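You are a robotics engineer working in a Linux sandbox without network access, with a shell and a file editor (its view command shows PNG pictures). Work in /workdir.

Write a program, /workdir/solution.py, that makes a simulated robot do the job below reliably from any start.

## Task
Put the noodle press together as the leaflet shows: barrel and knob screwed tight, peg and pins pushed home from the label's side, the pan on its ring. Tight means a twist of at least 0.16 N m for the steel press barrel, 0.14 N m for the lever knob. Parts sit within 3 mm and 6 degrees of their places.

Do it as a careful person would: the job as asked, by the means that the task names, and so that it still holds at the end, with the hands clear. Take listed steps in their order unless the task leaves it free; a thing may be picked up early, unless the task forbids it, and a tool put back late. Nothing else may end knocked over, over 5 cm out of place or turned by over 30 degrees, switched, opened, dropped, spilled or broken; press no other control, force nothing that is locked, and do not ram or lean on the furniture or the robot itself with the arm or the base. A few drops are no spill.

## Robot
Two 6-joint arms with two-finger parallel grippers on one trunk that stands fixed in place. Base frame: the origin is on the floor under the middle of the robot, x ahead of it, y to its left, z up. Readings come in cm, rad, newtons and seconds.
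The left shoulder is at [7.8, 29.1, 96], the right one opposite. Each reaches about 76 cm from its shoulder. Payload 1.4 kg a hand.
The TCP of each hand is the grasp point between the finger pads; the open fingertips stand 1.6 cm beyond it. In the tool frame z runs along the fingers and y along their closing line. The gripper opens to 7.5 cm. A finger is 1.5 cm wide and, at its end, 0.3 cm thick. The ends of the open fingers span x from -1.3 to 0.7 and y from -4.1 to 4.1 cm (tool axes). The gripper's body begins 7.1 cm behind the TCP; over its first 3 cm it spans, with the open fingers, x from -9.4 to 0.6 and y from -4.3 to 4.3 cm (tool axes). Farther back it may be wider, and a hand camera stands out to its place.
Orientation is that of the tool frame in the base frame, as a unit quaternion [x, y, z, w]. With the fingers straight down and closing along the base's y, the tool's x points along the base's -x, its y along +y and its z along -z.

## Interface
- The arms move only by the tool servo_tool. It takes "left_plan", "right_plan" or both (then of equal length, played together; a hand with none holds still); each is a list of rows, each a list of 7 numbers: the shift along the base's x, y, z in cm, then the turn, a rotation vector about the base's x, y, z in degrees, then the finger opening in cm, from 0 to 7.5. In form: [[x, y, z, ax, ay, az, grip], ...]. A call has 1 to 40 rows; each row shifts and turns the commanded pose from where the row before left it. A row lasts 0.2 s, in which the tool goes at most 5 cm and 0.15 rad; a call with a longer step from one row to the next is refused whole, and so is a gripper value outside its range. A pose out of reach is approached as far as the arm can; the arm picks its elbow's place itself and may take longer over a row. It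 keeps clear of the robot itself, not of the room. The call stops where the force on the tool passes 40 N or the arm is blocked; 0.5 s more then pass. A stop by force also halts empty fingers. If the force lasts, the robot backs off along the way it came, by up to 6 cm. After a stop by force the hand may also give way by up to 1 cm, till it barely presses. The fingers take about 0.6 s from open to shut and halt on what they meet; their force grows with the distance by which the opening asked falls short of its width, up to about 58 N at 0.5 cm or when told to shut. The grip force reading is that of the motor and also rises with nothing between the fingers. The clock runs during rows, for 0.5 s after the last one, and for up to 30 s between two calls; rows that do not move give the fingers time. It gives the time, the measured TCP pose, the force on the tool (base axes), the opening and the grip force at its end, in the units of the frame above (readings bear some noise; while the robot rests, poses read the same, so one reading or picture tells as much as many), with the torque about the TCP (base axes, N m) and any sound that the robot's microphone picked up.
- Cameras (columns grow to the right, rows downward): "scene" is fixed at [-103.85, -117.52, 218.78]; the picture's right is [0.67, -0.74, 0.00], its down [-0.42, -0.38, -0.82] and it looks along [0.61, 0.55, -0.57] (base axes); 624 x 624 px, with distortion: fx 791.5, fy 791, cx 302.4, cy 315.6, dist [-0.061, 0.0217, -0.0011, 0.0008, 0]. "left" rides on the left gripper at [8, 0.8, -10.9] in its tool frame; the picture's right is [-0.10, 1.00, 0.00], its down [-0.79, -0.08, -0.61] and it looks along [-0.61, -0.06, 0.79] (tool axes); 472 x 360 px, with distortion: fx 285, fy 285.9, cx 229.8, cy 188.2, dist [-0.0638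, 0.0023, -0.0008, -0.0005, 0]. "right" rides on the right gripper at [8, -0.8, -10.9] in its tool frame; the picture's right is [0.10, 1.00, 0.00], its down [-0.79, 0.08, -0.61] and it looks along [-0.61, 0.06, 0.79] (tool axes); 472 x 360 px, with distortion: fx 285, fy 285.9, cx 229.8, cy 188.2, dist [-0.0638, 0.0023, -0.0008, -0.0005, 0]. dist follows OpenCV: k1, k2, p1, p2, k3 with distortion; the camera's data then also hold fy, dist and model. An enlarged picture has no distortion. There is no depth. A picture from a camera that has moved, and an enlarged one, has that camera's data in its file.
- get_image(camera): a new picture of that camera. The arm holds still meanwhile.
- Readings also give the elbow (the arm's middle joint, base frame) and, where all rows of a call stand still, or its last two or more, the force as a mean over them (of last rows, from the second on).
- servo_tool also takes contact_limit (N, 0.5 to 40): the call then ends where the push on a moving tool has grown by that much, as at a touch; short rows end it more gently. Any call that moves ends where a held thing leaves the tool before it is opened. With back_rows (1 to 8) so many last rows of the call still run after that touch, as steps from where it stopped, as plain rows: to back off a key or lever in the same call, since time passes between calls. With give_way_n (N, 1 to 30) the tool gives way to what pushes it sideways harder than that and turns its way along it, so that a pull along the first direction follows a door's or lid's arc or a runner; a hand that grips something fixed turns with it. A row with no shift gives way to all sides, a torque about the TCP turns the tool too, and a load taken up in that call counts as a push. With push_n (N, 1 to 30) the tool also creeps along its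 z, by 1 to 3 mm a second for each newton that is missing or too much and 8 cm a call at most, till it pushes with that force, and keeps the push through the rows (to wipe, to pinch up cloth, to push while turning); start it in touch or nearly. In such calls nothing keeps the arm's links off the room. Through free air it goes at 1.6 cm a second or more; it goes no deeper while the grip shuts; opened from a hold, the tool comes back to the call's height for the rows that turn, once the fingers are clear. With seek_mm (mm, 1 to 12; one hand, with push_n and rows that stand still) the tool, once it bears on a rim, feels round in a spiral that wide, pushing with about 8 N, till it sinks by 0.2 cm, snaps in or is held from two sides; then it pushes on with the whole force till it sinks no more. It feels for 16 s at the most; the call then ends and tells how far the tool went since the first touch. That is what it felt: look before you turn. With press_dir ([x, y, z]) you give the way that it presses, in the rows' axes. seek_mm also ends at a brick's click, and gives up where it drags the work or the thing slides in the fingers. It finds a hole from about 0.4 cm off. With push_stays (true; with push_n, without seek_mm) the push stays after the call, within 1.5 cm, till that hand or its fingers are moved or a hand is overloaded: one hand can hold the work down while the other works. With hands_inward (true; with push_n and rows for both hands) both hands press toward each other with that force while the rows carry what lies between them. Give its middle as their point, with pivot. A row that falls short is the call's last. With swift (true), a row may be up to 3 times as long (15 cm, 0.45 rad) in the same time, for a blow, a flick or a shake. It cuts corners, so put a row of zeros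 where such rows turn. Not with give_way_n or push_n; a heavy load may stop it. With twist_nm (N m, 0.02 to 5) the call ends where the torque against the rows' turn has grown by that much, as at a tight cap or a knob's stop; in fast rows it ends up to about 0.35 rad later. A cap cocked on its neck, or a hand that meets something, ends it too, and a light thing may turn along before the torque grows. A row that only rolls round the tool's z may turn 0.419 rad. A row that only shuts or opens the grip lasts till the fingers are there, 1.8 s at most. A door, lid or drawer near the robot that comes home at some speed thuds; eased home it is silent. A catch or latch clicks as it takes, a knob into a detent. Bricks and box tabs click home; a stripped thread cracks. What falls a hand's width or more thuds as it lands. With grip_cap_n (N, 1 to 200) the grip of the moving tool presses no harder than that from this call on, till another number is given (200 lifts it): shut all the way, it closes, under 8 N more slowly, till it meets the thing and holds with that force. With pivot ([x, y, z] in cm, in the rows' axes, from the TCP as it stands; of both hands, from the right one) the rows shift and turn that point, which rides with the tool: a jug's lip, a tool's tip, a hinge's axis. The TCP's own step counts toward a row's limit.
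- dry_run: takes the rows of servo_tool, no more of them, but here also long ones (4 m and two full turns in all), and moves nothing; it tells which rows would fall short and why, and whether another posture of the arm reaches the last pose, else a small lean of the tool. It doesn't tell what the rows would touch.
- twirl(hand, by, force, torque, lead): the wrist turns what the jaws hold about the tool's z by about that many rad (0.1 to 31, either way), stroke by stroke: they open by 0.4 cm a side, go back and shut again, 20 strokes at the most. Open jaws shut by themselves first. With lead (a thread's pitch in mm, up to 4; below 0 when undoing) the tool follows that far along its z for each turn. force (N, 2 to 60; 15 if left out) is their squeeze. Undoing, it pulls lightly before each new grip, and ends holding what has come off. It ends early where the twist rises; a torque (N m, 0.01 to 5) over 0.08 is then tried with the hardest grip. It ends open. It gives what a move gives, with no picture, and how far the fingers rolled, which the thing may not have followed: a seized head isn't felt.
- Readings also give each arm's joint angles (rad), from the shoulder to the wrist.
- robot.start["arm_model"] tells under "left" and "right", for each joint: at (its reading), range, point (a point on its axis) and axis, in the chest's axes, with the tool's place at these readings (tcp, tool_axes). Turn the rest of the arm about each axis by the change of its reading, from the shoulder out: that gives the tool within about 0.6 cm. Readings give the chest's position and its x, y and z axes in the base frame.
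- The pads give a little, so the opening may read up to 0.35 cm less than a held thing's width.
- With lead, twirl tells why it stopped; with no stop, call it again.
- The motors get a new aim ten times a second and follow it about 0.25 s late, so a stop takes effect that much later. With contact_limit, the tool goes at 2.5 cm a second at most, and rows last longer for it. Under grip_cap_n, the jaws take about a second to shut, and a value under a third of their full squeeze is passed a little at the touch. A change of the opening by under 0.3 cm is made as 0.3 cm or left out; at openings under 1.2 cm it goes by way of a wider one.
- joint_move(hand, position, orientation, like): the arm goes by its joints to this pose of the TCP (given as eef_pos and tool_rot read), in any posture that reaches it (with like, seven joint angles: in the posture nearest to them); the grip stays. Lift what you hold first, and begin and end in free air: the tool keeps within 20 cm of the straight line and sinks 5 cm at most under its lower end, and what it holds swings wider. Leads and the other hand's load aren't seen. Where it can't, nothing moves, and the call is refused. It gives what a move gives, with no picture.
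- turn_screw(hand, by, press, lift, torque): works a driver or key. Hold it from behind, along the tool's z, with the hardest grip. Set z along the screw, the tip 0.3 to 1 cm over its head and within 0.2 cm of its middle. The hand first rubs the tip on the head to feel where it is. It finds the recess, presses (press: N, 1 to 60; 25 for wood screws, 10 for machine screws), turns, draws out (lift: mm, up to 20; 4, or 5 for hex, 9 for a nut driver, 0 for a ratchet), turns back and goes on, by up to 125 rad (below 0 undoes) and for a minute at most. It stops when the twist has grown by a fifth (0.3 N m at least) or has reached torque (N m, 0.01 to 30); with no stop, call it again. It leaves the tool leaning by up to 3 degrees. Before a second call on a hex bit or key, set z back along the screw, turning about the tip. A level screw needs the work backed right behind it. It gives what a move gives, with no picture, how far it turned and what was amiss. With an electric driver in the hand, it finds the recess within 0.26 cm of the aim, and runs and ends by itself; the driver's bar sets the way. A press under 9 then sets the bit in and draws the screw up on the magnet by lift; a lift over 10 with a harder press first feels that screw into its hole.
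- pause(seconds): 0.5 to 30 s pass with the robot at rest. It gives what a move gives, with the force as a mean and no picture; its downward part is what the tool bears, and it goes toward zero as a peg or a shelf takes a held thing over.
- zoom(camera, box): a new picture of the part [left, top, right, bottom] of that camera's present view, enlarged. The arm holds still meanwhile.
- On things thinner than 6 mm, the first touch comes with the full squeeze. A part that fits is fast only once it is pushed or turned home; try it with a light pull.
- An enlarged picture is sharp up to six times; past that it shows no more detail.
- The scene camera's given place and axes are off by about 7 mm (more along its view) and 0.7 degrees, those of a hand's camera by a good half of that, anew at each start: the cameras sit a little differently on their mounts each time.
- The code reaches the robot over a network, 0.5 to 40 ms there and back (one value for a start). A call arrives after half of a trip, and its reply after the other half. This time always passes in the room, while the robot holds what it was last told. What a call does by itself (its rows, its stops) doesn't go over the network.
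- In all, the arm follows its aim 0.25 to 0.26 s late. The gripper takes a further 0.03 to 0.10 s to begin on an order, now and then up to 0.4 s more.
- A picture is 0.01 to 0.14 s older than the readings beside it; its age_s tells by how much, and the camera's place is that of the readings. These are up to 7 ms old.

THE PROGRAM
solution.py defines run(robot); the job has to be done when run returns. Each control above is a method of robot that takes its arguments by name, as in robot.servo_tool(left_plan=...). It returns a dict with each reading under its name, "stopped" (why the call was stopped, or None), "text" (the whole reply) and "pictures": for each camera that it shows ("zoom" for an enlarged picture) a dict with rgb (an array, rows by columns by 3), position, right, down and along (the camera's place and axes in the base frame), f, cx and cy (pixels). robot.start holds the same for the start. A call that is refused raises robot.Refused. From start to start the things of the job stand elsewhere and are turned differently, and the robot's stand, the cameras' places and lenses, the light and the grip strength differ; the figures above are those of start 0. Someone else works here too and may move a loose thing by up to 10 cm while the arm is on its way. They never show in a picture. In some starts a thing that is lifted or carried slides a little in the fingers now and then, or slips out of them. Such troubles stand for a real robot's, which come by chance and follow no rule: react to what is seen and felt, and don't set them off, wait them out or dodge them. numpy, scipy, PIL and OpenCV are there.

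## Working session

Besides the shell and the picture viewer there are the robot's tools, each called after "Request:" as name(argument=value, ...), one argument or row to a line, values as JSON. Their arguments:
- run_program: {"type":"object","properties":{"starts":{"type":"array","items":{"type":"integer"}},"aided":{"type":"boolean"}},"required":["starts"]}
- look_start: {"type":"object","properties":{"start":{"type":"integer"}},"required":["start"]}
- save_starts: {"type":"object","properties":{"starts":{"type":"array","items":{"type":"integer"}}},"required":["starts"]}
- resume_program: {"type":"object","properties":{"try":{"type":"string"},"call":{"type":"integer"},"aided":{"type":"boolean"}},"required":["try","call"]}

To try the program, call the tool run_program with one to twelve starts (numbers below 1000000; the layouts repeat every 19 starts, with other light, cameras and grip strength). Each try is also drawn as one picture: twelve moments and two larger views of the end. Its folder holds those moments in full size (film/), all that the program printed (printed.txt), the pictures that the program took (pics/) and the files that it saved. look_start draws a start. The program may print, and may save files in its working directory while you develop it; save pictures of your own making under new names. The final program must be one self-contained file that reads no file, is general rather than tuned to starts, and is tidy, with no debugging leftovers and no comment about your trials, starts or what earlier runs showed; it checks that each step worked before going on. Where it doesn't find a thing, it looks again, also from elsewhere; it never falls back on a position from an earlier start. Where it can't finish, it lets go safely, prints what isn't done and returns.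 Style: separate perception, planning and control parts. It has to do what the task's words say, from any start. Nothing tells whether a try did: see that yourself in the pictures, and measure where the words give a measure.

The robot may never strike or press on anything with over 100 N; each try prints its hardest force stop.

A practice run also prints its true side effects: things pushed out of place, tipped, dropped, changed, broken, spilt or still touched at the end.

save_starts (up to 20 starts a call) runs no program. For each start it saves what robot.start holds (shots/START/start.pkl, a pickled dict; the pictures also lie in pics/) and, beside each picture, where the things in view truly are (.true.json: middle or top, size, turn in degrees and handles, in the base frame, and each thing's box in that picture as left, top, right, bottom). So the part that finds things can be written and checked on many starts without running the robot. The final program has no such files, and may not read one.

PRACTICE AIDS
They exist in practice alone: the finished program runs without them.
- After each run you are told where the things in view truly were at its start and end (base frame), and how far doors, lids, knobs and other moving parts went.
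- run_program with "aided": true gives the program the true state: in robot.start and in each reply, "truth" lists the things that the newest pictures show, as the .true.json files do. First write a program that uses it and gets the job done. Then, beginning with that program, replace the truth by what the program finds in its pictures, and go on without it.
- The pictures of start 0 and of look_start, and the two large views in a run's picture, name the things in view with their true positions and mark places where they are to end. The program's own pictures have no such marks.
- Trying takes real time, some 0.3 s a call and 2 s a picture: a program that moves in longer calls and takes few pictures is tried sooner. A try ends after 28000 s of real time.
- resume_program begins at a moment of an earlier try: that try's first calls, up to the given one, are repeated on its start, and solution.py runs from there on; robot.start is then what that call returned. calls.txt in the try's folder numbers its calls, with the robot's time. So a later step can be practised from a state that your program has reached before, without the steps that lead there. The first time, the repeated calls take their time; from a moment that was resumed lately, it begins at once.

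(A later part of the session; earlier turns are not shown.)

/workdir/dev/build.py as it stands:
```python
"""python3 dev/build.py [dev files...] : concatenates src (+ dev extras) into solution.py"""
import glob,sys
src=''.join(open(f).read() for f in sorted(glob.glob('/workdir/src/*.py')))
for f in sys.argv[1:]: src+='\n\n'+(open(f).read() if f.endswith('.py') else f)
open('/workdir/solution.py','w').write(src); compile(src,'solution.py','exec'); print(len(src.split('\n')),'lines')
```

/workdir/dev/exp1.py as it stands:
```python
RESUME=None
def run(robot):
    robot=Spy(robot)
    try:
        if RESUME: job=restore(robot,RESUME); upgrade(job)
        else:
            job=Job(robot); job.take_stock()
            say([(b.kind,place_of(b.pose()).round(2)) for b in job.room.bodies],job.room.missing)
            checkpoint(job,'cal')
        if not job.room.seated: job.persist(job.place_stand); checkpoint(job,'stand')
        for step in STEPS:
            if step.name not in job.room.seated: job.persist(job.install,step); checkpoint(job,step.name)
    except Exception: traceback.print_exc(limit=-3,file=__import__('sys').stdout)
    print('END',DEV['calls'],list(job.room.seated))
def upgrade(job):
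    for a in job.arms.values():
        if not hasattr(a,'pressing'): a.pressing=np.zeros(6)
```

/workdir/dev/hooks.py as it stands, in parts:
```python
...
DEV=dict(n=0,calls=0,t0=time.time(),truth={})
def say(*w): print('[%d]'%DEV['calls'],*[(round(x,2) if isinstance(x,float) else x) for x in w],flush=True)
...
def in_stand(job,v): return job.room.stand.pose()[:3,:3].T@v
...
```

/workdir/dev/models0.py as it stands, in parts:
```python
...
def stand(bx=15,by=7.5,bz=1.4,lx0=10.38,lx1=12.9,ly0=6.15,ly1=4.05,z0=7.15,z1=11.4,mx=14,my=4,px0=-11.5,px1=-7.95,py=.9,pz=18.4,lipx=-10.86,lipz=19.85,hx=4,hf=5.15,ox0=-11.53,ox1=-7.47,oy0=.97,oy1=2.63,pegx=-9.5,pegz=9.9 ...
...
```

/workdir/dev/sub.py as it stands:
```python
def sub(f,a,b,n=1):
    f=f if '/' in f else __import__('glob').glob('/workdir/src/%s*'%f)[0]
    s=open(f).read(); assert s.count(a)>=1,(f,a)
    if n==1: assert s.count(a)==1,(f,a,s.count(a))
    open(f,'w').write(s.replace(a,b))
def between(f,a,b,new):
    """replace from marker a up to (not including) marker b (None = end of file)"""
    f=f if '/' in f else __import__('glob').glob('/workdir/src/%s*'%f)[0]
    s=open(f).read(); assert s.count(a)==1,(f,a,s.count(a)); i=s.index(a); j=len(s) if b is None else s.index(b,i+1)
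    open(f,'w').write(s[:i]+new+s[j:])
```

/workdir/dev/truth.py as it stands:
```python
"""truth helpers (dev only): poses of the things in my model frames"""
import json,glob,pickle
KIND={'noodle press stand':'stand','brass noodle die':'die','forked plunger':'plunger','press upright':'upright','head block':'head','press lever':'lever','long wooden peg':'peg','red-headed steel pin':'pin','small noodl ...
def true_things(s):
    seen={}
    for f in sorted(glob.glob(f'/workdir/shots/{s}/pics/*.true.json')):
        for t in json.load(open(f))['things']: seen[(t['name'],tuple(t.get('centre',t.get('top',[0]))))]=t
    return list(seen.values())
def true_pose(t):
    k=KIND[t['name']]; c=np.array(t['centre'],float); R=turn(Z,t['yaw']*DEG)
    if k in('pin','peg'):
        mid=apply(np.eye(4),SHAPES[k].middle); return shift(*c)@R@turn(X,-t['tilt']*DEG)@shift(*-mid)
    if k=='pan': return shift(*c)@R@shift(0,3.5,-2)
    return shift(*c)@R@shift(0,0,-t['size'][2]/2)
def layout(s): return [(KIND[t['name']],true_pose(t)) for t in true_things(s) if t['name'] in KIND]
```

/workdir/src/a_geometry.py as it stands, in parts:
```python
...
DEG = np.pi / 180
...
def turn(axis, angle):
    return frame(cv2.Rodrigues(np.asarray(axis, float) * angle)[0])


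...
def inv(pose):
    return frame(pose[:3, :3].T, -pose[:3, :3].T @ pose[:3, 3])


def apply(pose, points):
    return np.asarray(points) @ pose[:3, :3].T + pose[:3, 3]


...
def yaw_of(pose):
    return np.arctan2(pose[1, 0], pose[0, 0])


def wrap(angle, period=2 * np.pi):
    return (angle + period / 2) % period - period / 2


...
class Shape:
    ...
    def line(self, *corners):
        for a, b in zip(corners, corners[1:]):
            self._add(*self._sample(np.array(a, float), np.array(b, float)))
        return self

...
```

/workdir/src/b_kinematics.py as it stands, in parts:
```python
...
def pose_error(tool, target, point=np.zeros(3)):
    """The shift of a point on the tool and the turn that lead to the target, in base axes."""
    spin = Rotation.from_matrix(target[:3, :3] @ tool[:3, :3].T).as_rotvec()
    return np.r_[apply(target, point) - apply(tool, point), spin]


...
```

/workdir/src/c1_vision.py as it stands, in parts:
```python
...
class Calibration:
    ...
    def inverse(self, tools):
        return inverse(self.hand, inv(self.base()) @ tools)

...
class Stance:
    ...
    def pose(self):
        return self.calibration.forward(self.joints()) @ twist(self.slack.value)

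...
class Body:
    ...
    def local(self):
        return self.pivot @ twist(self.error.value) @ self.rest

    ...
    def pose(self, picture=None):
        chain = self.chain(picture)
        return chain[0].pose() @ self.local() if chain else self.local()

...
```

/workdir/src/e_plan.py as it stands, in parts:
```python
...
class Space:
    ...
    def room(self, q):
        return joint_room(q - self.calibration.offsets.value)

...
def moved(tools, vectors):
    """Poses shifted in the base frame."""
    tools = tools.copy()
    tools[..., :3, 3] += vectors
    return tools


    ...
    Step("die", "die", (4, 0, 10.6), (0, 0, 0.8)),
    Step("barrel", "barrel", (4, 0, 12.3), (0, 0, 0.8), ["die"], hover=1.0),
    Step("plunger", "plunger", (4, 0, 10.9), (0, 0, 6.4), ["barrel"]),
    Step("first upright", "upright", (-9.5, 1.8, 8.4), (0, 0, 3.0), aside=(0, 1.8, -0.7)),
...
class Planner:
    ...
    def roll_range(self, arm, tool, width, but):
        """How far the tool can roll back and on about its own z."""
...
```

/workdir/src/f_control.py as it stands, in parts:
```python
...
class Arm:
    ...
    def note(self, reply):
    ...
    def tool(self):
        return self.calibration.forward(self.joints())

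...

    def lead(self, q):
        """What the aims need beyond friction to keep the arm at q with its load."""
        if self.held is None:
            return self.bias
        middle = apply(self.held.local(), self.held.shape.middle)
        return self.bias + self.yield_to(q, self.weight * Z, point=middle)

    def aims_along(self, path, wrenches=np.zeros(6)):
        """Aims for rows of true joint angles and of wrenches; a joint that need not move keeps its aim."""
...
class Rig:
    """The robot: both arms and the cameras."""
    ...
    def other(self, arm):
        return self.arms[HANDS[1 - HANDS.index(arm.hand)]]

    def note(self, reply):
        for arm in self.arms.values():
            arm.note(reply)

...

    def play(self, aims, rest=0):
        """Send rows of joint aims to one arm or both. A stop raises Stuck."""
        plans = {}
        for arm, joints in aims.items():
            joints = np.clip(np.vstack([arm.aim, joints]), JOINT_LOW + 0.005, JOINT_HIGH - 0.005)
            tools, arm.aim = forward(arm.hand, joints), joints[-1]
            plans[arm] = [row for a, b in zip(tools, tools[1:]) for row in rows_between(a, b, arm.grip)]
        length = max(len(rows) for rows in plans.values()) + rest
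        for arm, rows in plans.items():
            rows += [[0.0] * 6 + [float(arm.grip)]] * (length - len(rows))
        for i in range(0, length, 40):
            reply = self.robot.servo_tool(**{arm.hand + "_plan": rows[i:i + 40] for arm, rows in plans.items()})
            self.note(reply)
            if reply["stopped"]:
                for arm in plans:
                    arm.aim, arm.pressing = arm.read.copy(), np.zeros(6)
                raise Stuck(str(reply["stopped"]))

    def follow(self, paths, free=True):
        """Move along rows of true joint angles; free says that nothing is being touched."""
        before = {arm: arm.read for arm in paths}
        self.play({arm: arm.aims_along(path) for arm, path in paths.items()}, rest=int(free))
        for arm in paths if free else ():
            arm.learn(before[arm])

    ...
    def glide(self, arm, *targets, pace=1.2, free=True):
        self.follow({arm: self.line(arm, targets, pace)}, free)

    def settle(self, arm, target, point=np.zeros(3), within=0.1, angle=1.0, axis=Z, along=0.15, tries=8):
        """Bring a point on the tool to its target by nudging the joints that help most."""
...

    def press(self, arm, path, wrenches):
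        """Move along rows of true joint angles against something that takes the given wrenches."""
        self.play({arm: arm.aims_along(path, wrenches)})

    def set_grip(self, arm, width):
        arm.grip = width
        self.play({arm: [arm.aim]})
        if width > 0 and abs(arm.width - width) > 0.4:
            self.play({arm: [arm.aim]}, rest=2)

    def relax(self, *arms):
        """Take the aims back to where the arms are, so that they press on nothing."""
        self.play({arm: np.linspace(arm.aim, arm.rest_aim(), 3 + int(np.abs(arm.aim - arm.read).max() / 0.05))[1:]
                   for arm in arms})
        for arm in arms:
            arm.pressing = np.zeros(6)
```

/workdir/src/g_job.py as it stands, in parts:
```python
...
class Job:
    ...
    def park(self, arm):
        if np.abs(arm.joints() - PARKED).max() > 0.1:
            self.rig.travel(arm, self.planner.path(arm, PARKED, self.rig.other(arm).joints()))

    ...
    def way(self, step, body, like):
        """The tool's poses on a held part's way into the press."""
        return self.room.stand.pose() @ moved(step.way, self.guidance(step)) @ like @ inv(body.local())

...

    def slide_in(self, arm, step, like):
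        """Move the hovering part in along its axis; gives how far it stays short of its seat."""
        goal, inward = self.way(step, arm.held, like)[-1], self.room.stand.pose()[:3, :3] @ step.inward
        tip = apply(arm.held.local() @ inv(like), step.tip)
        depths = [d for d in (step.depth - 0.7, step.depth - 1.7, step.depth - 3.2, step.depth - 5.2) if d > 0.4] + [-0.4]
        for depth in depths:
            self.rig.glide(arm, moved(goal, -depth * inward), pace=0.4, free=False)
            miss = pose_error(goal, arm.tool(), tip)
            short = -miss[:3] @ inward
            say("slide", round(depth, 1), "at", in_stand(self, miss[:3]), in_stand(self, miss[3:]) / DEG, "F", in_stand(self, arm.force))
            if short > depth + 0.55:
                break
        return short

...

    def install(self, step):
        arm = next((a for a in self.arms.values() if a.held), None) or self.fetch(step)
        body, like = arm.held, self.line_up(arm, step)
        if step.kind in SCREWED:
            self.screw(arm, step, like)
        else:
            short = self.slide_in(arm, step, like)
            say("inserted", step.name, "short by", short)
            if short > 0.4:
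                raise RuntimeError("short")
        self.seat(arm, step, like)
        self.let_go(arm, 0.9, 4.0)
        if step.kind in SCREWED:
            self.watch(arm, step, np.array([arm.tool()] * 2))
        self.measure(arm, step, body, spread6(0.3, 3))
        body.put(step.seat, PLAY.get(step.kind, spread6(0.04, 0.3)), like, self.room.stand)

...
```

```bash
cd /workdir; sed -i "s/print('\\\\n'\*1500+'END'/print('END'/" dev/exp1.py; grep -v '^$' runs/019_start7/printed.txt | cut -c1-210 | head -70; ls runs/019_start7 | head -50
```

```text
[169] fetch barrel left 1.54 [ 0.  0. -1.]
[171] refind barrel 0.67 222 [ 0.21  0.06 -0.  ]
[175] grip barrel left 4.54 [-0.04  0.    0.06  0.01  0.    0.  ]
[176] line up barrel 1.06
[180] measure [(0.71, 587), (0.64, 271), (0.72, 346)] stand [-0.05 -0.03  0.13 -0.    0.   -0.  ] part [-0.09  0.06  0.   -0.01 -0.   -0.  ] slack [-0.06 -0.15  0.05 -0.   -0.   -0.  ] guides [-0.05  0.03 -0.  
[187] measure [(0.69, 546), (0.54, 233), (0.7, 401)] stand [-0.    0.03  0.13 -0.    0.    0.  ] part [ 0.    0.02 -0.01  0.    0.   -0.  ] slack [-0.09 -0.24 -0.   -0.01 -0.   -0.  ] guides [0.24 0.46 0.2 ]
[187] miss [0.28 0.43 0.39] [-0.11 -0.16  0.37]
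[194] measure [(0.7, 587), (0.66, 176), (0.69, 398)] stand [-0.    0.02  0.16 -0.    0.   -0.  ] part [-0.02 -0.02 -0.01 -0.   -0.   -0.  ] slack [-0.18 -0.13  0.04 -0.   -0.   -0.  ] guides [-0.    0.05  0.02]
[194] miss [-0.2  -0.41 -0.2 ] [0.21 0.37 0.54]
[198] measure [(0.7, 548), (0.51, 240), (0.71, 397)] stand [ 0.01 -0.01  0.12 -0.    0.    0.  ] part [ 0.05  0.    0.01  0.   -0.    0.  ] slack [-0.09 -0.22  0.02 -0.   -0.   -0.  ] guides [0.21 0.46 0.2 ]
[198] miss [0.28 0.42 0.17] [ 0.17 -0.22  0.23]
[199] range -0.1 3.9
[200] down at [-0.13  0.1   0.65] yaw -1.52 F [1.  1.8 2.4] T [ 0.09 -0.03 -0.03] lag [ 0.74  1.99 -0.05 -1.56 -2.4   1.21] w 4.54
[201] stroke 0 at [-0.05  0.26  0.54] yaw -2.12 F [-3.9  2.9  0. ] T [-0.08  0.09  0.05] lag [ 1.19  1.65 -3.79  1.93 -3.1  -4.52] w 4.54
[207] measure [(0.62, 508), (0.73, 111), (0.7, 427)] stand [-0.26 -0.1   0.18  0.    0.01 -0.01] part [-0.09 -0.    0.65  0.02 -0.   -0.01] slack [-0.27  0.04 -0.21  0.    0.   -0.  ] guides [-0.09 -0.02 -0.02]
[207] CHECKPOINT barrel real 355 s
[207] fetch plunger left 1.23 [ 0.5   0.   -0.87]
[209] refind plunger 0.68 203 [ 0.2   0.17 -0.  ]
[215] grip plunger left 3.46 [-0.01  0.02  0.17 -0.01 -0.    0.  ]
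[216] line up plunger 0.71
[220] measure [(0.59, 410), (0.56, 228), (0.63, 374)] stand [ 0.02  0.11  0.41 -0.01  0.02  0.  ] part [-0.09  0.04  0.14  0.01  0.   -0.  ] slack [-0.24 -0.58 -0.6   0.01  0.   -0.  ] guides [-0.07  0.02  0.04
[228] measure [(0.61, 422), (0.46, 227), (0.7, 369)] stand [ 0.23  0.02 -0.02 -0.    0.    0.  ] part [ 0.04  0.03 -0.15  0.   -0.01  0.  ] slack [-0.06 -0.01  0.02  0.   -0.   -0.  ] guides [-0.02 -0.   -0.02]
[228] miss [ 0.08  0.13 -0.62] [-0.45  0.99  0.05]
[233] measure [(0.59, 419), (0.56, 202), (0.61, 338)] stand [-0.15 -0.02  0.36 -0.01  0.02 -0.  ] part [-0.03 -0.01  0.12  0.    0.   -0.  ] slack [-0.28 -0.4  -0.39  0.01  0.01 -0.  ] guides [-0.05  0.04  0.04
[233] miss [-0.07 -0.01  0.47] [ 0.04 -1.18 -0.42]
[234] slide 5.7 at [0.05 0.01 5.84] [-0.05  0.4  -0.06] F [ 2.81 -0.58  3.15]
[235] slide 4.7 at [0.01 0.02 5.11] [-0.07  0.36 -0.2 ] F [-0.13  0.93  5.5 ]
[236] slide 3.2 at [-0.02  0.04  3.75] [-0.09  0.37 -0.16] F [ 0.84 -1.28  6.19]
[237] slide 1.2 at [-0.06  0.01  1.68] [ 0.04  0.48 -0.13] F [ 1.28 -0.58  6.08]
[238] slide -0.4 at [-0.08  0.04  0.05] [ 0.15  0.58 -0.16] F [2.23 0.78 4.76]
[238] inserted plunger short by 0.05
[243] measure [(0.63, 500), (0.52, 277), (0.66, 297)] stand [ 0.14 -0.04 -0.02 -0.    0.   -0.  ] part [ 0.03  0.05  0.54  0.   -0.01  0.01] slack [-0.07  0.03 -0.09  0.01  0.   -0.  ] guides [-0.03  0.01 -0.03
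[243] CHECKPOINT plunger real 437 s
[243] fetch first upright left 1.28 [-0.5   0.   -0.87]
[246] refind upright 0.8 225 [ 0.18 -0.01 -0.  ]
[251] grip upright left 1.57 [ 0.02 -0.   -0.11 -0.01 -0.01  0.  ]
[252] line up first upright 0.67
[256] measure [(0.68, 405), (0.7, 464)] stand [-0.01  0.06  0.05 -0.   -0.    0.01] part [ 0.01  0.06 -0.07 -0.   -0.    0.  ] slack [-0.11 -0.12 -0.04  0.    0.   -0.  ] guides [0. 0. 0.]
[267] measure [(0.64, 422), (0.66, 445)] stand [ 0.02 -0.02  0.02  0.   -0.    0.  ] part [-0.   -0.01 -0.03  0.01 -0.    0.  ] slack [-0.15 -0.13 -0.01  0.    0.   -0.01] guides [0. 0. 0.]
[267] miss [-0.09 -0.1  -0.18] [-0.84 -0.62  0.99]
[277] measure [(0.67, 409), (0.65, 453)] stand [-0.05  0.11  0.04  0.   -0.   -0.01] part [-0.01 -0.   -0.02  0.   -0.    0.  ] slack [-0.2  -0.09  0.04  0.01  0.01 -0.  ] guides [0. 0. 0.]
[277] miss [ 0.16 -0.13  0.05] [-1.21 -1.23 -0.25]
[287] measure [(0.69, 369), (0.65, 404)] stand [-0.05 -0.04  0.05  0.   -0.    0.  ] part [ 0.03 -0.02 -0.05  0.   -0.    0.  ] slack [-0.25 -0.1   0.04  0.01  0.   -0.01] guides [0. 0. 0.]
[287] miss [ 0.07 -0.07  0.05] [-0.97 -1.11  0.7 ]
[288] slide 2.3 at [0.5  0.04 3.07] [ 0.54 -0.05 -0.61] F [ 6.65 -3.78 -1.49]
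[288] inserted first upright short by 3.07
Traceback (most recent call last):
  File "solution.py", line 2379, in run
    if step.name not in job.room.seated: job.persist(job.install,step); checkpoint(job,step.name)
                                         ~~~~~~~~~~~^^^^^^^^^^^^^^^^^^
  File "solution.py", line 2296, in persist
    return action(*arguments)
  File "solution.py", line 2274, in install
    raise RuntimeError("short")
RuntimeError: short
END 288 ['die', 'barrel', 'plunger']
calls.txt
ck_barrel.pkl
ck_plunger.pkl
film
film.png
fit_0171_barrel.jpg
fit_0180_barrel.jpg
fit_0187_barrel.jpg
fit_0194_barrel.jpg
fit_0198_barrel.jpg
fit_0207_barrel.jpg
fit_0209_plunger.jpg
fit_0220_plunger.jpg
fit_0228_plunger.jpg
fit_0233_plunger.jpg
fit_0243_plunger.jpg
fit_0246_upright.jpg
fit_0256_upright.jpg
fit_0267_upright.jpg
fit_0277_upright.jpg
fit_0287_upright.jpg
pics
printed.txt
solution.py
```

```bash
cd /workdir/runs/019_start7 && python3 -c "
import cv2,numpy as np
f=['fit_0187_barrel','fit_0194_barrel','fit_0228_plunger','fit_0233_plunger','fit_0287_upright','fit_0243_plunger']
i=[cv2.imread(n+'.jpg') for n in f]
cv2.imwrite('/tmp/m.png',np.vstack([np.hstack(i[k:k+2]) for k in (0,2,4)]))"
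```

```text
(no output)
```

View /tmp/m.png

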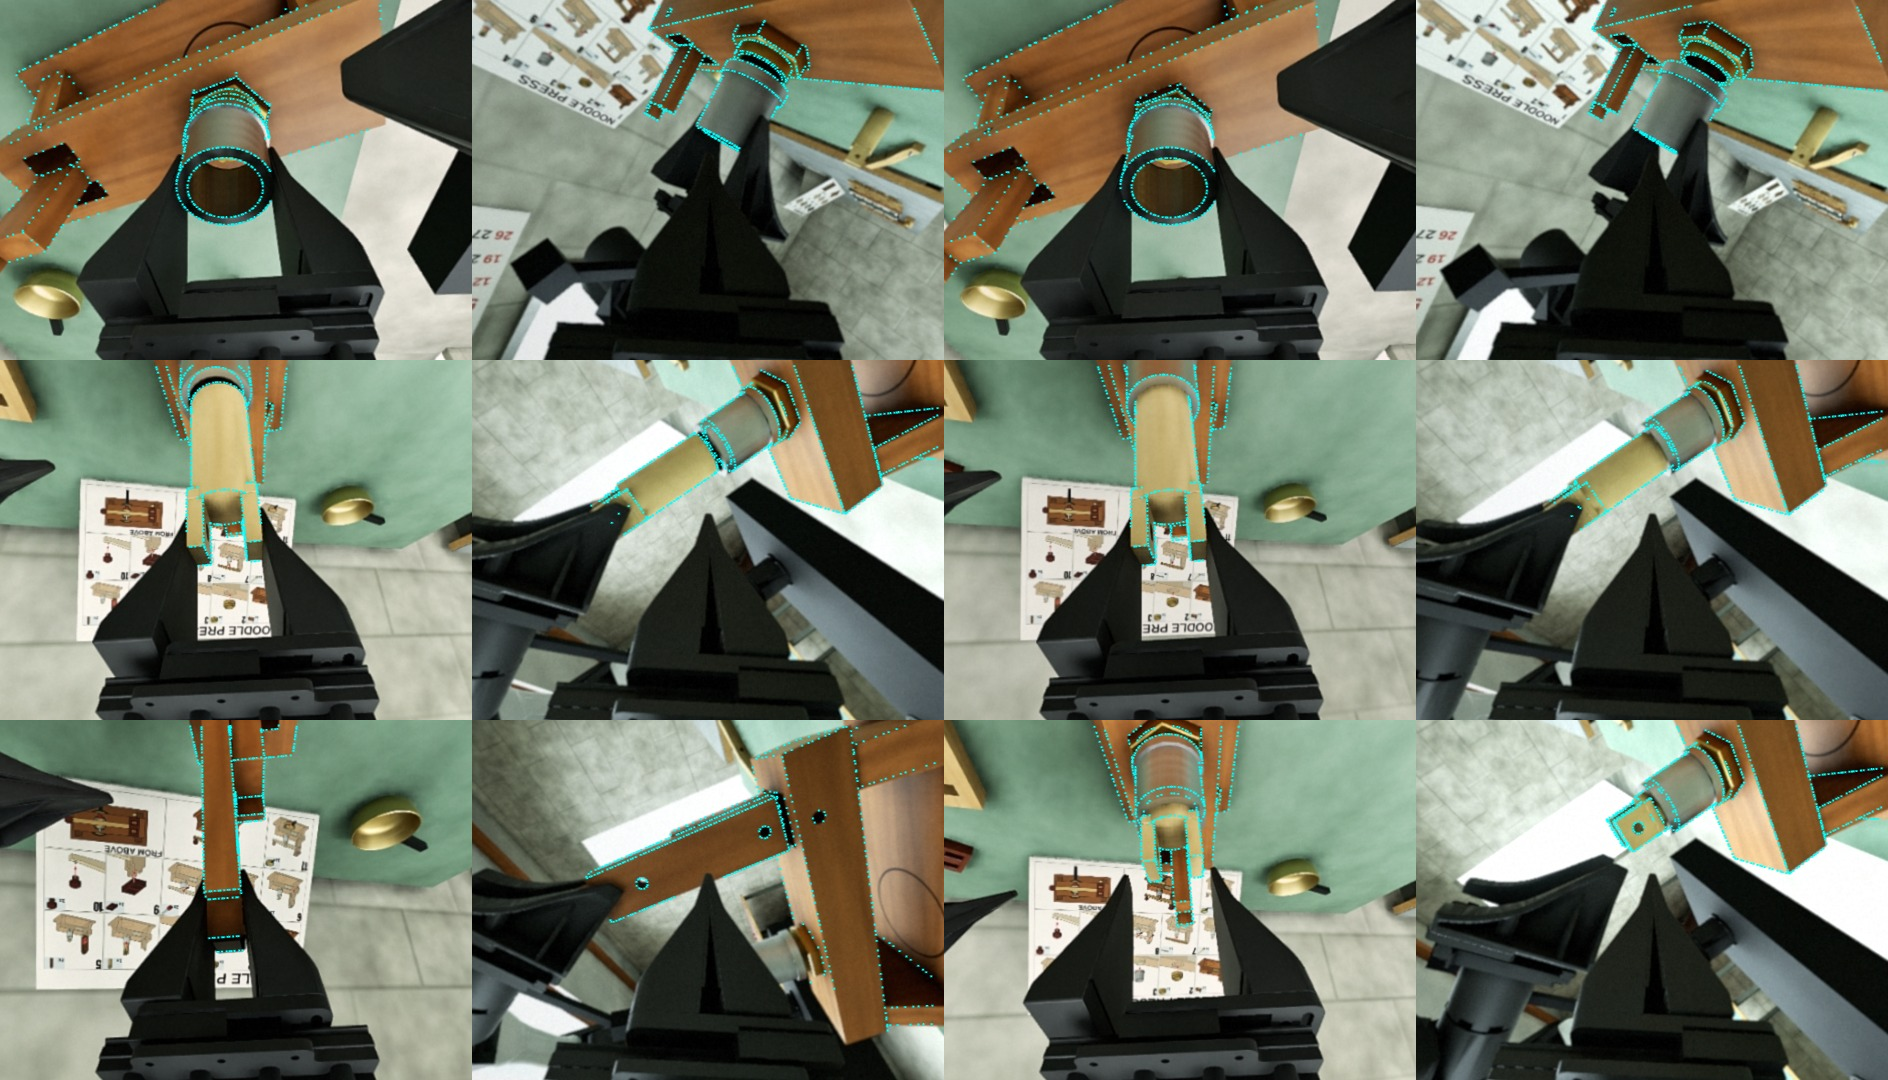

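```bash
cd /workdir && cat > /tmp/e1.py <<'EOF'
exec(open('/workdir/dev/sub.py').read())
sub('e','(0, 0, 0.8), ["die"], hover=1.0)','(0, 0, 0.8), hover=1.0)')
sub('e','(0, 0, 6.4), ["barrel"])','(0, 0, 6.4))')
sub('f','def play(self, aims, rest=0):','def play(self, aims, rest=0, **stops):')
sub('f','''for arm, rows in plans.items()})
            self.note(reply)''','''for arm, rows in plans.items()}, **stops)
            self.note(reply)''')
between('f','    def press(','    def set_grip','''    def press(self, arm, path, wrenches, **stops):
        """Move along rows of true joint angles against something that takes the given wrenches."""
        self.play({arm: arm.aims_along(path, wrenches)}, **stops)

''')
sub('f','''    def lead(self, q):''','''    def wrench(self, force, point):
        """A force at a point on the tool, as a force and a torque about the TCP."""
        return np.r_[force, np.cross(self.tool()[:3, :3] @ point, force) / 100]

    def lead(self, q):''')
between('g','    def slide_in(','    def install(','''    def enter(self, arm, step, like):
        """Cross the last gap in short hops, till the part's tip is past the rim."""
        inward, tip = self.room.stand.pose()[:3, :3] @ step.inward, apply(arm.held.local() @ inv(like), step.tip)
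        goal, rim = self.way(step, arm.held, like)[-1], step.depth
        for hop in range(4):
            miss = pose_error(arm.tool(), goal, tip)[:3]
            self.rig.glide(arm, moved(arm.tool(), miss - (step.depth - 0.75) * inward), pace=0.4, free=False)
            miss = pose_error(arm.tool(), goal, tip)
            say("hop", in_stand(self, -miss[:3]), in_stand(self, -miss[3:]) / DEG, "F", in_stand(self, arm.force))
            if miss[:3] @ inward < step.depth - 0.4:
                return True
            rim = miss[:3] @ inward
            self.rig.glide(arm, moved(arm.tool(), -0.3 * inward), pace=0.3, free=False)
            self.rig.settle(arm, moved(goal, -(rim + 0.3) * inward), tip, within=0.07, angle=1.2, axis=inward, along=0.12, tries=5)
        return False

    def push_in(self, arm, step, like, most=12.0):
        """Advance the part with as much force as it takes; gives how far it stays short of its seat."""
        inward, tip = self.room.stand.pose()[:3, :3] @ step.inward, apply(arm.held.local() @ inv(like), step.tip)
        goal, force = self.way(step, arm.held, like)[-1], 0.0
        short = pose_error(arm.tool(), goal, tip)[:3] @ inward
        for _ in range(16):
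            aim, before = max(short - 1.2, -0.2), short
            self.rig.press(arm, self.rig.line(arm, [moved(goal, -aim * inward)], 0.5), arm.wrench(force * inward, tip))
            miss = pose_error(arm.tool(), goal, tip)
            short = miss[:3] @ inward
            say("push", round(force, 1), "at", in_stand(self, -miss[:3]), in_stand(self, -miss[3:]) / DEG, "F", in_stand(self, arm.force))
            if before - short < 0.1 and force >= (most if short > 0.2 else 5):
                break
            force = np.clip(force + 5 * (short - aim - 0.15) + 4 * (short < 0.2), 0, most)
        return short

    def screw(self, arm, step, like):
        body = arm.held
        goal = self.way(step, body, like)[-1]
        seat, grasp = goal @ body.local(), inv(body.local())
        self.park(self.rig.other(arm))
        back, on = self.planner.roll_range(arm, goal, arm.held_width + 1.2, [body])
        say("range", back, on)

        def arc(a, b, pace=0.11):
            height = (arm.tool() - goal)[2, 3]
            return arm.calibration.inverse(np.array([moved(seat @ turn(Z, -t) @ grasp, height * Z)
                                                     for t in np.linspace(a, b, int(abs(b - a) / pace) + 2)]))

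        def rolled():
            return wrap(yaw_of(goal) - yaw_of(arm.tool()) - (back + on) / 2) + (back + on) / 2

        def log(n):
            e = pose_error(goal, arm.tool())
            say(n, 'at', e[:3], 'roll %.3f' % rolled(), 'F', arm.force, 'T', arm.torque, 'lag', (arm.aim - arm.read - arm.pressing - arm.bias) * 100, 'w', arm.width)

        self.rig.glide(arm, moved(goal, (step.depth - 0.3) * Z), pace=0.3, free=False)
        log("down")
        down = np.r_[-4 * Z, 0, 0, 0]
        for k in range(10):
            try:
                self.rig.press(arm, arc(rolled(), on), down, twist_nm=0.25)
                log("stroke %d" % k)
            except Stuck as stop:
                log("stop %d" % k)
                if (arm.tool() - goal)[2, 3] < 0.3:
                    a = rolled()
                    for i in range(10):
                        self.rig.press(arm, arc(a + 0.04 * i, a + 0.04 * i + 0.04)[1:], down)
                        log("more %.2f" % (a + 0.04 * i + 0.04))
                    return
            self.rig.relax(arm)
            self.rig.set_grip(arm, arm.held_width + 1.2)
            self.rig.follow({arm: arc(rolled(), back)}, False)
            self.rig.set_grip(arm, 0.0)
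            log("shut")

''')
sub('g','''            short = self.slide_in(arm, step, like)
''','''            if not self.enter(arm, step, like):
                raise RuntimeError("no entry")
            short = self.push_in(arm, step, like)
''')
open('/workdir/dev/hooks.py','a').write('''
_play=Rig.play
def _logged(s,aims,*a,**k):
    pre={m:(m.aim.copy(),m.read.copy(),m.bias.copy(),m.friction.copy()) for m in aims}
    try: return _play(s,aims,*a,**k)
    finally:
        with open('moves.pkl','ab') as f:
            for m,(a0,r0,b,fr) in pre.items(): pickle.dump(dict(call=DEV['calls'],hand=m.hand,who=[x.name for x in traceback.extract_stack()[-5:-1]],aim0=a0,read0=r0,aims=np.array(aims[m]),read=m.read.copy(),bias=b,friction=fr,pressing=m.pressing.copy(),held=m.held and m.held.kind,force=m.force,torque=m.torque,width=m.width),f)
Rig.play=_logged
''')
EOF
python3 /tmp/e1.py; python3 dev/build.py dev/hooks.py dev/exp1.py "RESUME='/workdir/runs/017_start7/ck_die.pkl'"
```

```text
2424 lines
```

Request:
resume_program(
  try="017_start7",
  call=169,
)

```text
start 7: the program ran to its end; ended at 656 s after 112 calls; force stops 0; side effects: np piston is still touched; picture: runs/020_start7/film.png
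truly, at the start (base frame, cm): noodle press stand middle [54.3, 26.0, 83.9], turned -91.0 degrees; brass noodle die middle [48.4, 45.5, 75.2], turned -9.0 degrees; forked plunger middle [38.1, 58.0, 79.0], turned 164.0 degrees; press upright middle [67.1, -22.0, 82.5], turned 57.0 degrees; press upright middle [29.6, -11.0, 82.5], turned 147.0 degrees; head block middle [73.2, -7.9, 74.9], turned -122.0 degrees; press lever middle [34.8, 23.2, 75.3], turned -128.0 degrees; long wooden peg middle [34.6, 6.2, 75.6], turned -76.0 degrees; red-headed steel pin middle [40.8, -24.2, 74.6], turned -149.0 degrees; red-headed steel pin middle [25.4, 5.2, 74.6], turned 16.0 degrees; small noodle pan middle [71.0, 60.3, 76.0], turned 163.0 degrees; steel press barrel middle [39.7, 42.1, 76.5], turned 150.0 degrees; lever knob middle [40.4, -16.3, 75.7], turned -119.0 degrees
truly, at the end (base frame, cm): noodle press stand middle [42.0, 23.4, 83.9], turned -162.0 degrees; brass noodle die middle [38.1, 22.1, 85.9], turned 18.0 degrees; forked plunger middle [38.2, 22.1, 96.6], turned -161.0 degrees; press upright middle [67.1, -22.0, 82.5], turned 57.0 degrees; head block middle [73.2, -7.9, 74.9], turned -122.0 degrees; press lever middle [37.3, 80.2, 75.3], turned -112.0 degrees; long wooden peg middle [30.8, 4.9, 75.8], turned -66.0 degrees; red-headed steel pin middle [40.8, -24.2, 74.6], turned -149.0 degrees; red-headed steel pin middle [24.7, 5.1, 74.7], turned 20.0 degrees; small noodle pan middle [71.0, 60.3, 76.0], turned 163.0 degrees; steel press barrel middle [38.1, 22.1, 89.0], turned -150.0 degrees; lever knob middle [40.4, -16.3, 75.7], turned -119.0 degrees; pin rest middle [34.0, 0.9, 75.0], turned -65.0 degrees; slotted block middle [52.0, -2.0, 75.3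], turned -90.0 degrees; noodle press leaflet middle [81.7, 25.5, 87.3], turned -90.0 degrees
.42  4.1 ] roll -0.106 F [5.07 0.22 1.4 ] T [-0.04  0.11  0.  ] lag [-0.2  -2.89  3.02 -2.5   0.36 -0.73] w 0.0
[226] stroke 7 at [-0.33 -0.03  3.69] roll 3.860 F [ 4.5 -2.4  1.9] T [-0.06  0.05  0.01] lag [-1.01 -4.34  1.18 -1.93  3.3  -5.22] w 0.0
[230] shut at [ 0.33 -0.38  4.18] roll -0.111 F [5.23 0.55 1.88] T [-0.05  0.04 -0.02] lag [-0.17 -2.8   2.67 -2.17  0.3  -1.17] w 0.0
[231] stroke 8 at [-0.37 -0.04  3.82] roll 3.856 F [ 4.1 -2.3  2.2] T [-0.02  0.05  0.04] lag [-1.07 -4.47  1.58 -2.44  3.38 -5.68] w 0.0
[235] shut at [ 0.27 -0.23  4.3 ] roll -0.113 F [4.39 0.7  1.49] T [-0.02  0.08 -0.03] lag [ 0.04 -2.59  2.45 -2.27  0.29 -0.96] w 0.0
[236] stroke 9 at [-0.12 -0.01  3.96] roll 3.855 F [ 4.5 -2.8  1.9] T [-0.02  0.06  0.  ] lag [-0.68 -5.01  2.28 -2.28  3.44 -5.41] w 0.0
[240] shut at [ 0.19 -0.33  4.52] roll -0.110 F [3.84 0.6  1.06] T [-0.08  0.08 -0.05] lag [-0.11 -2.31  2.12 -2.11  0.34 -0.95] w 0.0
[246] measure [(0.7, 503), (0.68, 369)] stand [-0.13 -0.14  0.07 -0.    0.   -0.  ] part [-0.02 -0.02  0.13  0.   -0.01  0.01] slack [-0.18 -0.04 -0.39  0.   -0.   -0.  ] guides [0. 0. 0.]
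[246] CHECKPOINT barrel real 275 s
[246] fetch plunger left 1.23 [ 0.5   0.   -0.87]
[248] refind plunger 0.67 200 [0.2  0.16 0.  ]
[251] grip plunger left 3.46 [ 0.01 -0.    0.01  0.    0.   -0.  ]
[252] line up plunger 0.68
[256] measure [(0.71, 278), (0.68, 426)] stand [ 0.19  0.2  -0.11 -0.    0.    0.01] part [-0.08  0.04  0.09  0.01 -0.   -0.  ] slack [-0.   -0.13 -0.09 -0.   -0.   -0.  ] guides [0. 0. 0.]
[261] measure [(0.7, 287), (0.7, 470)] stand [ 0.02  0.09 -0.07 -0.    0.    0.  ] part [-0.01  0.03 -0.01 -0.   -0.    0.  ] slack [-0.02 -0.02 -0.03 -0.   -0.   -0.  ] guides [0. 0. 0.]
[261] miss [ 0.   -0.08 -0.03] [-0.15 -0.1  -0.08]
[262] hop [-0.03 -0.    6.38] [ 0.47  0.81 -0.2 ] F [-2.37  3.    5.  ]
[267] hop [-0.05 -0.01  6.25] [ 0.53  0.82 -0.21] F [-2.69  3.    4.1 ]
[273] hop [0.01 0.04 6.05] [0.47 0.37 0.88] F [-0.19  1.96  5.2 ]
[279] hop [-0.03  0.01  6.38] [0.42 0.39 0.3 ] F [-2.47  3.03  4.2 ]
Traceback (most recent call last):
  File "solution.py", line 2416, in run
    if step.name not in job.room.seated: job.persist(job.install,step); checkpoint(job,step.name)
                                         ~~~~~~~~~~~^^^^^^^^^^^^^^^^^^
  File "solution.py", line 2324, in persist
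    return action(*arguments)
  File "solution.py", line 2298, in install
    raise RuntimeError("no entry")
RuntimeError: no entry
END 281 ['die', 'barrel']
```

```bash
cd /workdir && grep -v '^$' runs/020_start7/printed.txt | cut -c1-190 | sed 's/slack.*//' | head -120
```

```text
[169] fetch barrel left 1.54 [ 0.  0. -1.]
[171] refind barrel 0.68 222 [ 0.23  0.06 -0.  ]
[174] grip barrel left 4.54 [ 0.03 -0.07  0.04 -0.    0.    0.01]
[175] line up barrel 1.06
[179] measure [(0.7, 603), (0.72, 351)] stand [-0.06 -0.02  0.15 -0.    0.   -0.  ] part [-0.06  0.06  0.17 -0.   -0.    0.  ] 
[188] measure [(0.69, 585), (0.7, 397)] stand [ 0.   -0.01  0.13 -0.    0.   -0.  ] part [-0.02 -0.    0.01 -0.    0.   -0.  ] 
[188] miss [-0.02 -0.03 -0.04] [-0.24 -0.2  -0.07]
[189] range -0.1 3.9
[190] down at [0.02 0.02 0.73] roll -0.003 F [0.9 0.8 2.4] T [ 0.    0.17 -0.02] lag [ 0.41  1.31  1.48 -2.15  0.42  0.53] w 4.51
[191] stroke 0 at [0.04 0.08 0.56] roll 3.858 F [ 3.5 -2.1  0.4] T [-0.14 -0.11  0.07] lag [-1.02 -4.26  1.84 -1.26  2.   -5.48] w 4.51
[195] shut at [ 0.11 -0.12  1.14] roll -0.096 F [4.72 0.31 1.39] T [-0.08  0.02 -0.07] lag [ 0.54 -1.9   1.79 -2.21  0.97  1.2 ] w 4.51
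[196] stroke 1 at [0.1  0.25 1.01] roll 3.865 F [ 4.  -2.8  1.8] T [ 0.03 -0.03  0.04] lag [-0.74 -4.31  1.95 -1.54  1.5  -4.53] w 4.51
[200] shut at [ 0.12 -0.23  1.62] roll -0.097 F [4.72 0.41 1.31] T [-0.07  0.03 -0.04] lag [ 0.25 -1.95  2.01 -2.36  0.99  0.77] w 4.47
[201] stroke 2 at [0.1 0.3 1.5] roll 3.860 F [ 4.7 -1.7  0.8] T [-0.02  0.05  0.11] lag [-0.97 -3.64  0.99 -0.54  0.89 -5.22] w 4.46
[205] shut at [ 0.12 -0.27  1.97] roll -0.095 F [4.09 0.63 0.89] T [ 0.   -0.03 -0.03] lag [ 0.1  -1.52  1.04 -1.16  0.66  0.68] w 4.53
[206] stroke 3 at [0.09 0.32 1.84] roll 3.867 F [ 4.6 -1.7  1.3] T [0.04 0.02 0.1 ] lag [-1.04 -4.26  1.68 -1.44  0.62 -4.69] w 4.53
[210] shut at [ 0.15 -0.3   2.34] roll -0.094 F [3.55 0.26 0.61] T [-0.04 -0.09 -0.05] lag [ 0.11 -1.97  1.67 -1.65  0.89  0.86] w 4.39
[211] !! [] stopped in row 38 (left hand): the held thing left the tool; the commanded pose is now the measured one
[211] stop 4 at [0.73 1.38 3.12] roll 3.842 F [ 0.3  1.  -0.4] T [-0.03  0.07 -0.06] lag [ 0.12 -0.62  1.07 -0.54  0.1   0.26] w 0.0
[215] shut at [ 0.27 -0.25  3.68] roll -0.111 F [5.3  0.64 1.57] T [-0.06  0.09 -0.03] lag [ 0.02 -2.5   2.35 -2.18  0.3  -0.85] w 0.0
[216] stroke 5 at [-0.29 -0.    3.38] roll 3.860 F [ 4.8 -2.7  0.9] T [-0.01  0.09  0.  ] lag [-0.88 -4.4   1.7  -2.41  3.34 -5.09] w 0.0
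[220] shut at [ 0.34 -0.25  3.94] roll -0.109 F [4.86 0.31 1.47] T [ 0.01  0.07 -0.04] lag [ 0.07 -2.33  2.45 -1.92  0.38 -0.48] w 0.0
[221] stroke 6 at [-0.4  -0.05  3.56] roll 3.862 F [ 4.5 -2.4  2.2] T [-0.05  0.08  0.03] lag [-1.17 -4.18  1.14 -2.15  3.29 -5.22] w 0.0
[225] shut at [ 0.31 -0.42  4.1 ] roll -0.106 F [5.07 0.22 1.4 ] T [-0.04  0.11  0.  ] lag [-0.2  -2.89  3.02 -2.5   0.36 -0.73] w 0.0
[226] stroke 7 at [-0.33 -0.03  3.69] roll 3.860 F [ 4.5 -2.4  1.9] T [-0.06  0.05  0.01] lag [-1.01 -4.34  1.18 -1.93  3.3  -5.22] w 0.0
[230] shut at [ 0.33 -0.38  4.18] roll -0.111 F [5.23 0.55 1.88] T [-0.05  0.04 -0.02] lag [-0.17 -2.8   2.67 -2.17  0.3  -1.17] w 0.0
[231] stroke 8 at [-0.37 -0.04  3.82] roll 3.856 F [ 4.1 -2.3  2.2] T [-0.02  0.05  0.04] lag [-1.07 -4.47  1.58 -2.44  3.38 -5.68] w 0.0
[235] shut at [ 0.27 -0.23  4.3 ] roll -0.113 F [4.39 0.7  1.49] T [-0.02  0.08 -0.03] lag [ 0.04 -2.59  2.45 -2.27  0.29 -0.96] w 0.0
[236] stroke 9 at [-0.12 -0.01  3.96] roll 3.855 F [ 4.5 -2.8  1.9] T [-0.02  0.06  0.  ] lag [-0.68 -5.01  2.28 -2.28  3.44 -5.41] w 0.0
[240] shut at [ 0.19 -0.33  4.52] roll -0.110 F [3.84 0.6  1.06] T [-0.08  0.08 -0.05] lag [-0.11 -2.31  2.12 -2.11  0.34 -0.95] w 0.0
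[246] measure [(0.7, 503), (0.68, 369)] stand [-0.13 -0.14  0.07 -0.    0.   -0.  ] part [-0.02 -0.02  0.13  0.   -0.01  0.01] 
[246] CHECKPOINT barrel real 275 s
[246] fetch plunger left 1.23 [ 0.5   0.   -0.87]
[248] refind plunger 0.67 200 [0.2  0.16 0.  ]
[251] grip plunger left 3.46 [ 0.01 -0.    0.01  0.    0.   -0.  ]
[252] line up plunger 0.68
[256] measure [(0.71, 278), (0.68, 426)] stand [ 0.19  0.2  -0.11 -0.    0.    0.01] part [-0.08  0.04  0.09  0.01 -0.   -0.  ] 
[261] measure [(0.7, 287), (0.7, 470)] stand [ 0.02  0.09 -0.07 -0.    0.    0.  ] part [-0.01  0.03 -0.01 -0.   -0.    0.  ] 
[261] miss [ 0.   -0.08 -0.03] [-0.15 -0.1  -0.08]
[262] hop [-0.03 -0.    6.38] [ 0.47  0.81 -0.2 ] F [-2.37  3.    5.  ]
[267] hop [-0.05 -0.01  6.25] [ 0.53  0.82 -0.21] F [-2.69  3.    4.1 ]
[273] hop [0.01 0.04 6.05] [0.47 0.37 0.88] F [-0.19  1.96  5.2 ]
[279] hop [-0.03  0.01  6.38] [0.42 0.39 0.3 ] F [-2.47  3.03  4.2 ]
Traceback (most recent call last):
  File "solution.py", line 2416, in run
    if step.name not in job.room.seated: job.persist(job.install,step); checkpoint(job,step.name)
                                         ~~~~~~~~~~~^^^^^^^^^^^^^^^^^^
  File "solution.py", line 2324, in persist
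    return action(*arguments)
  File "solution.py", line 2298, in install
    raise RuntimeError("no entry")
RuntimeError: no entry
END 281 ['die', 'barrel']
```

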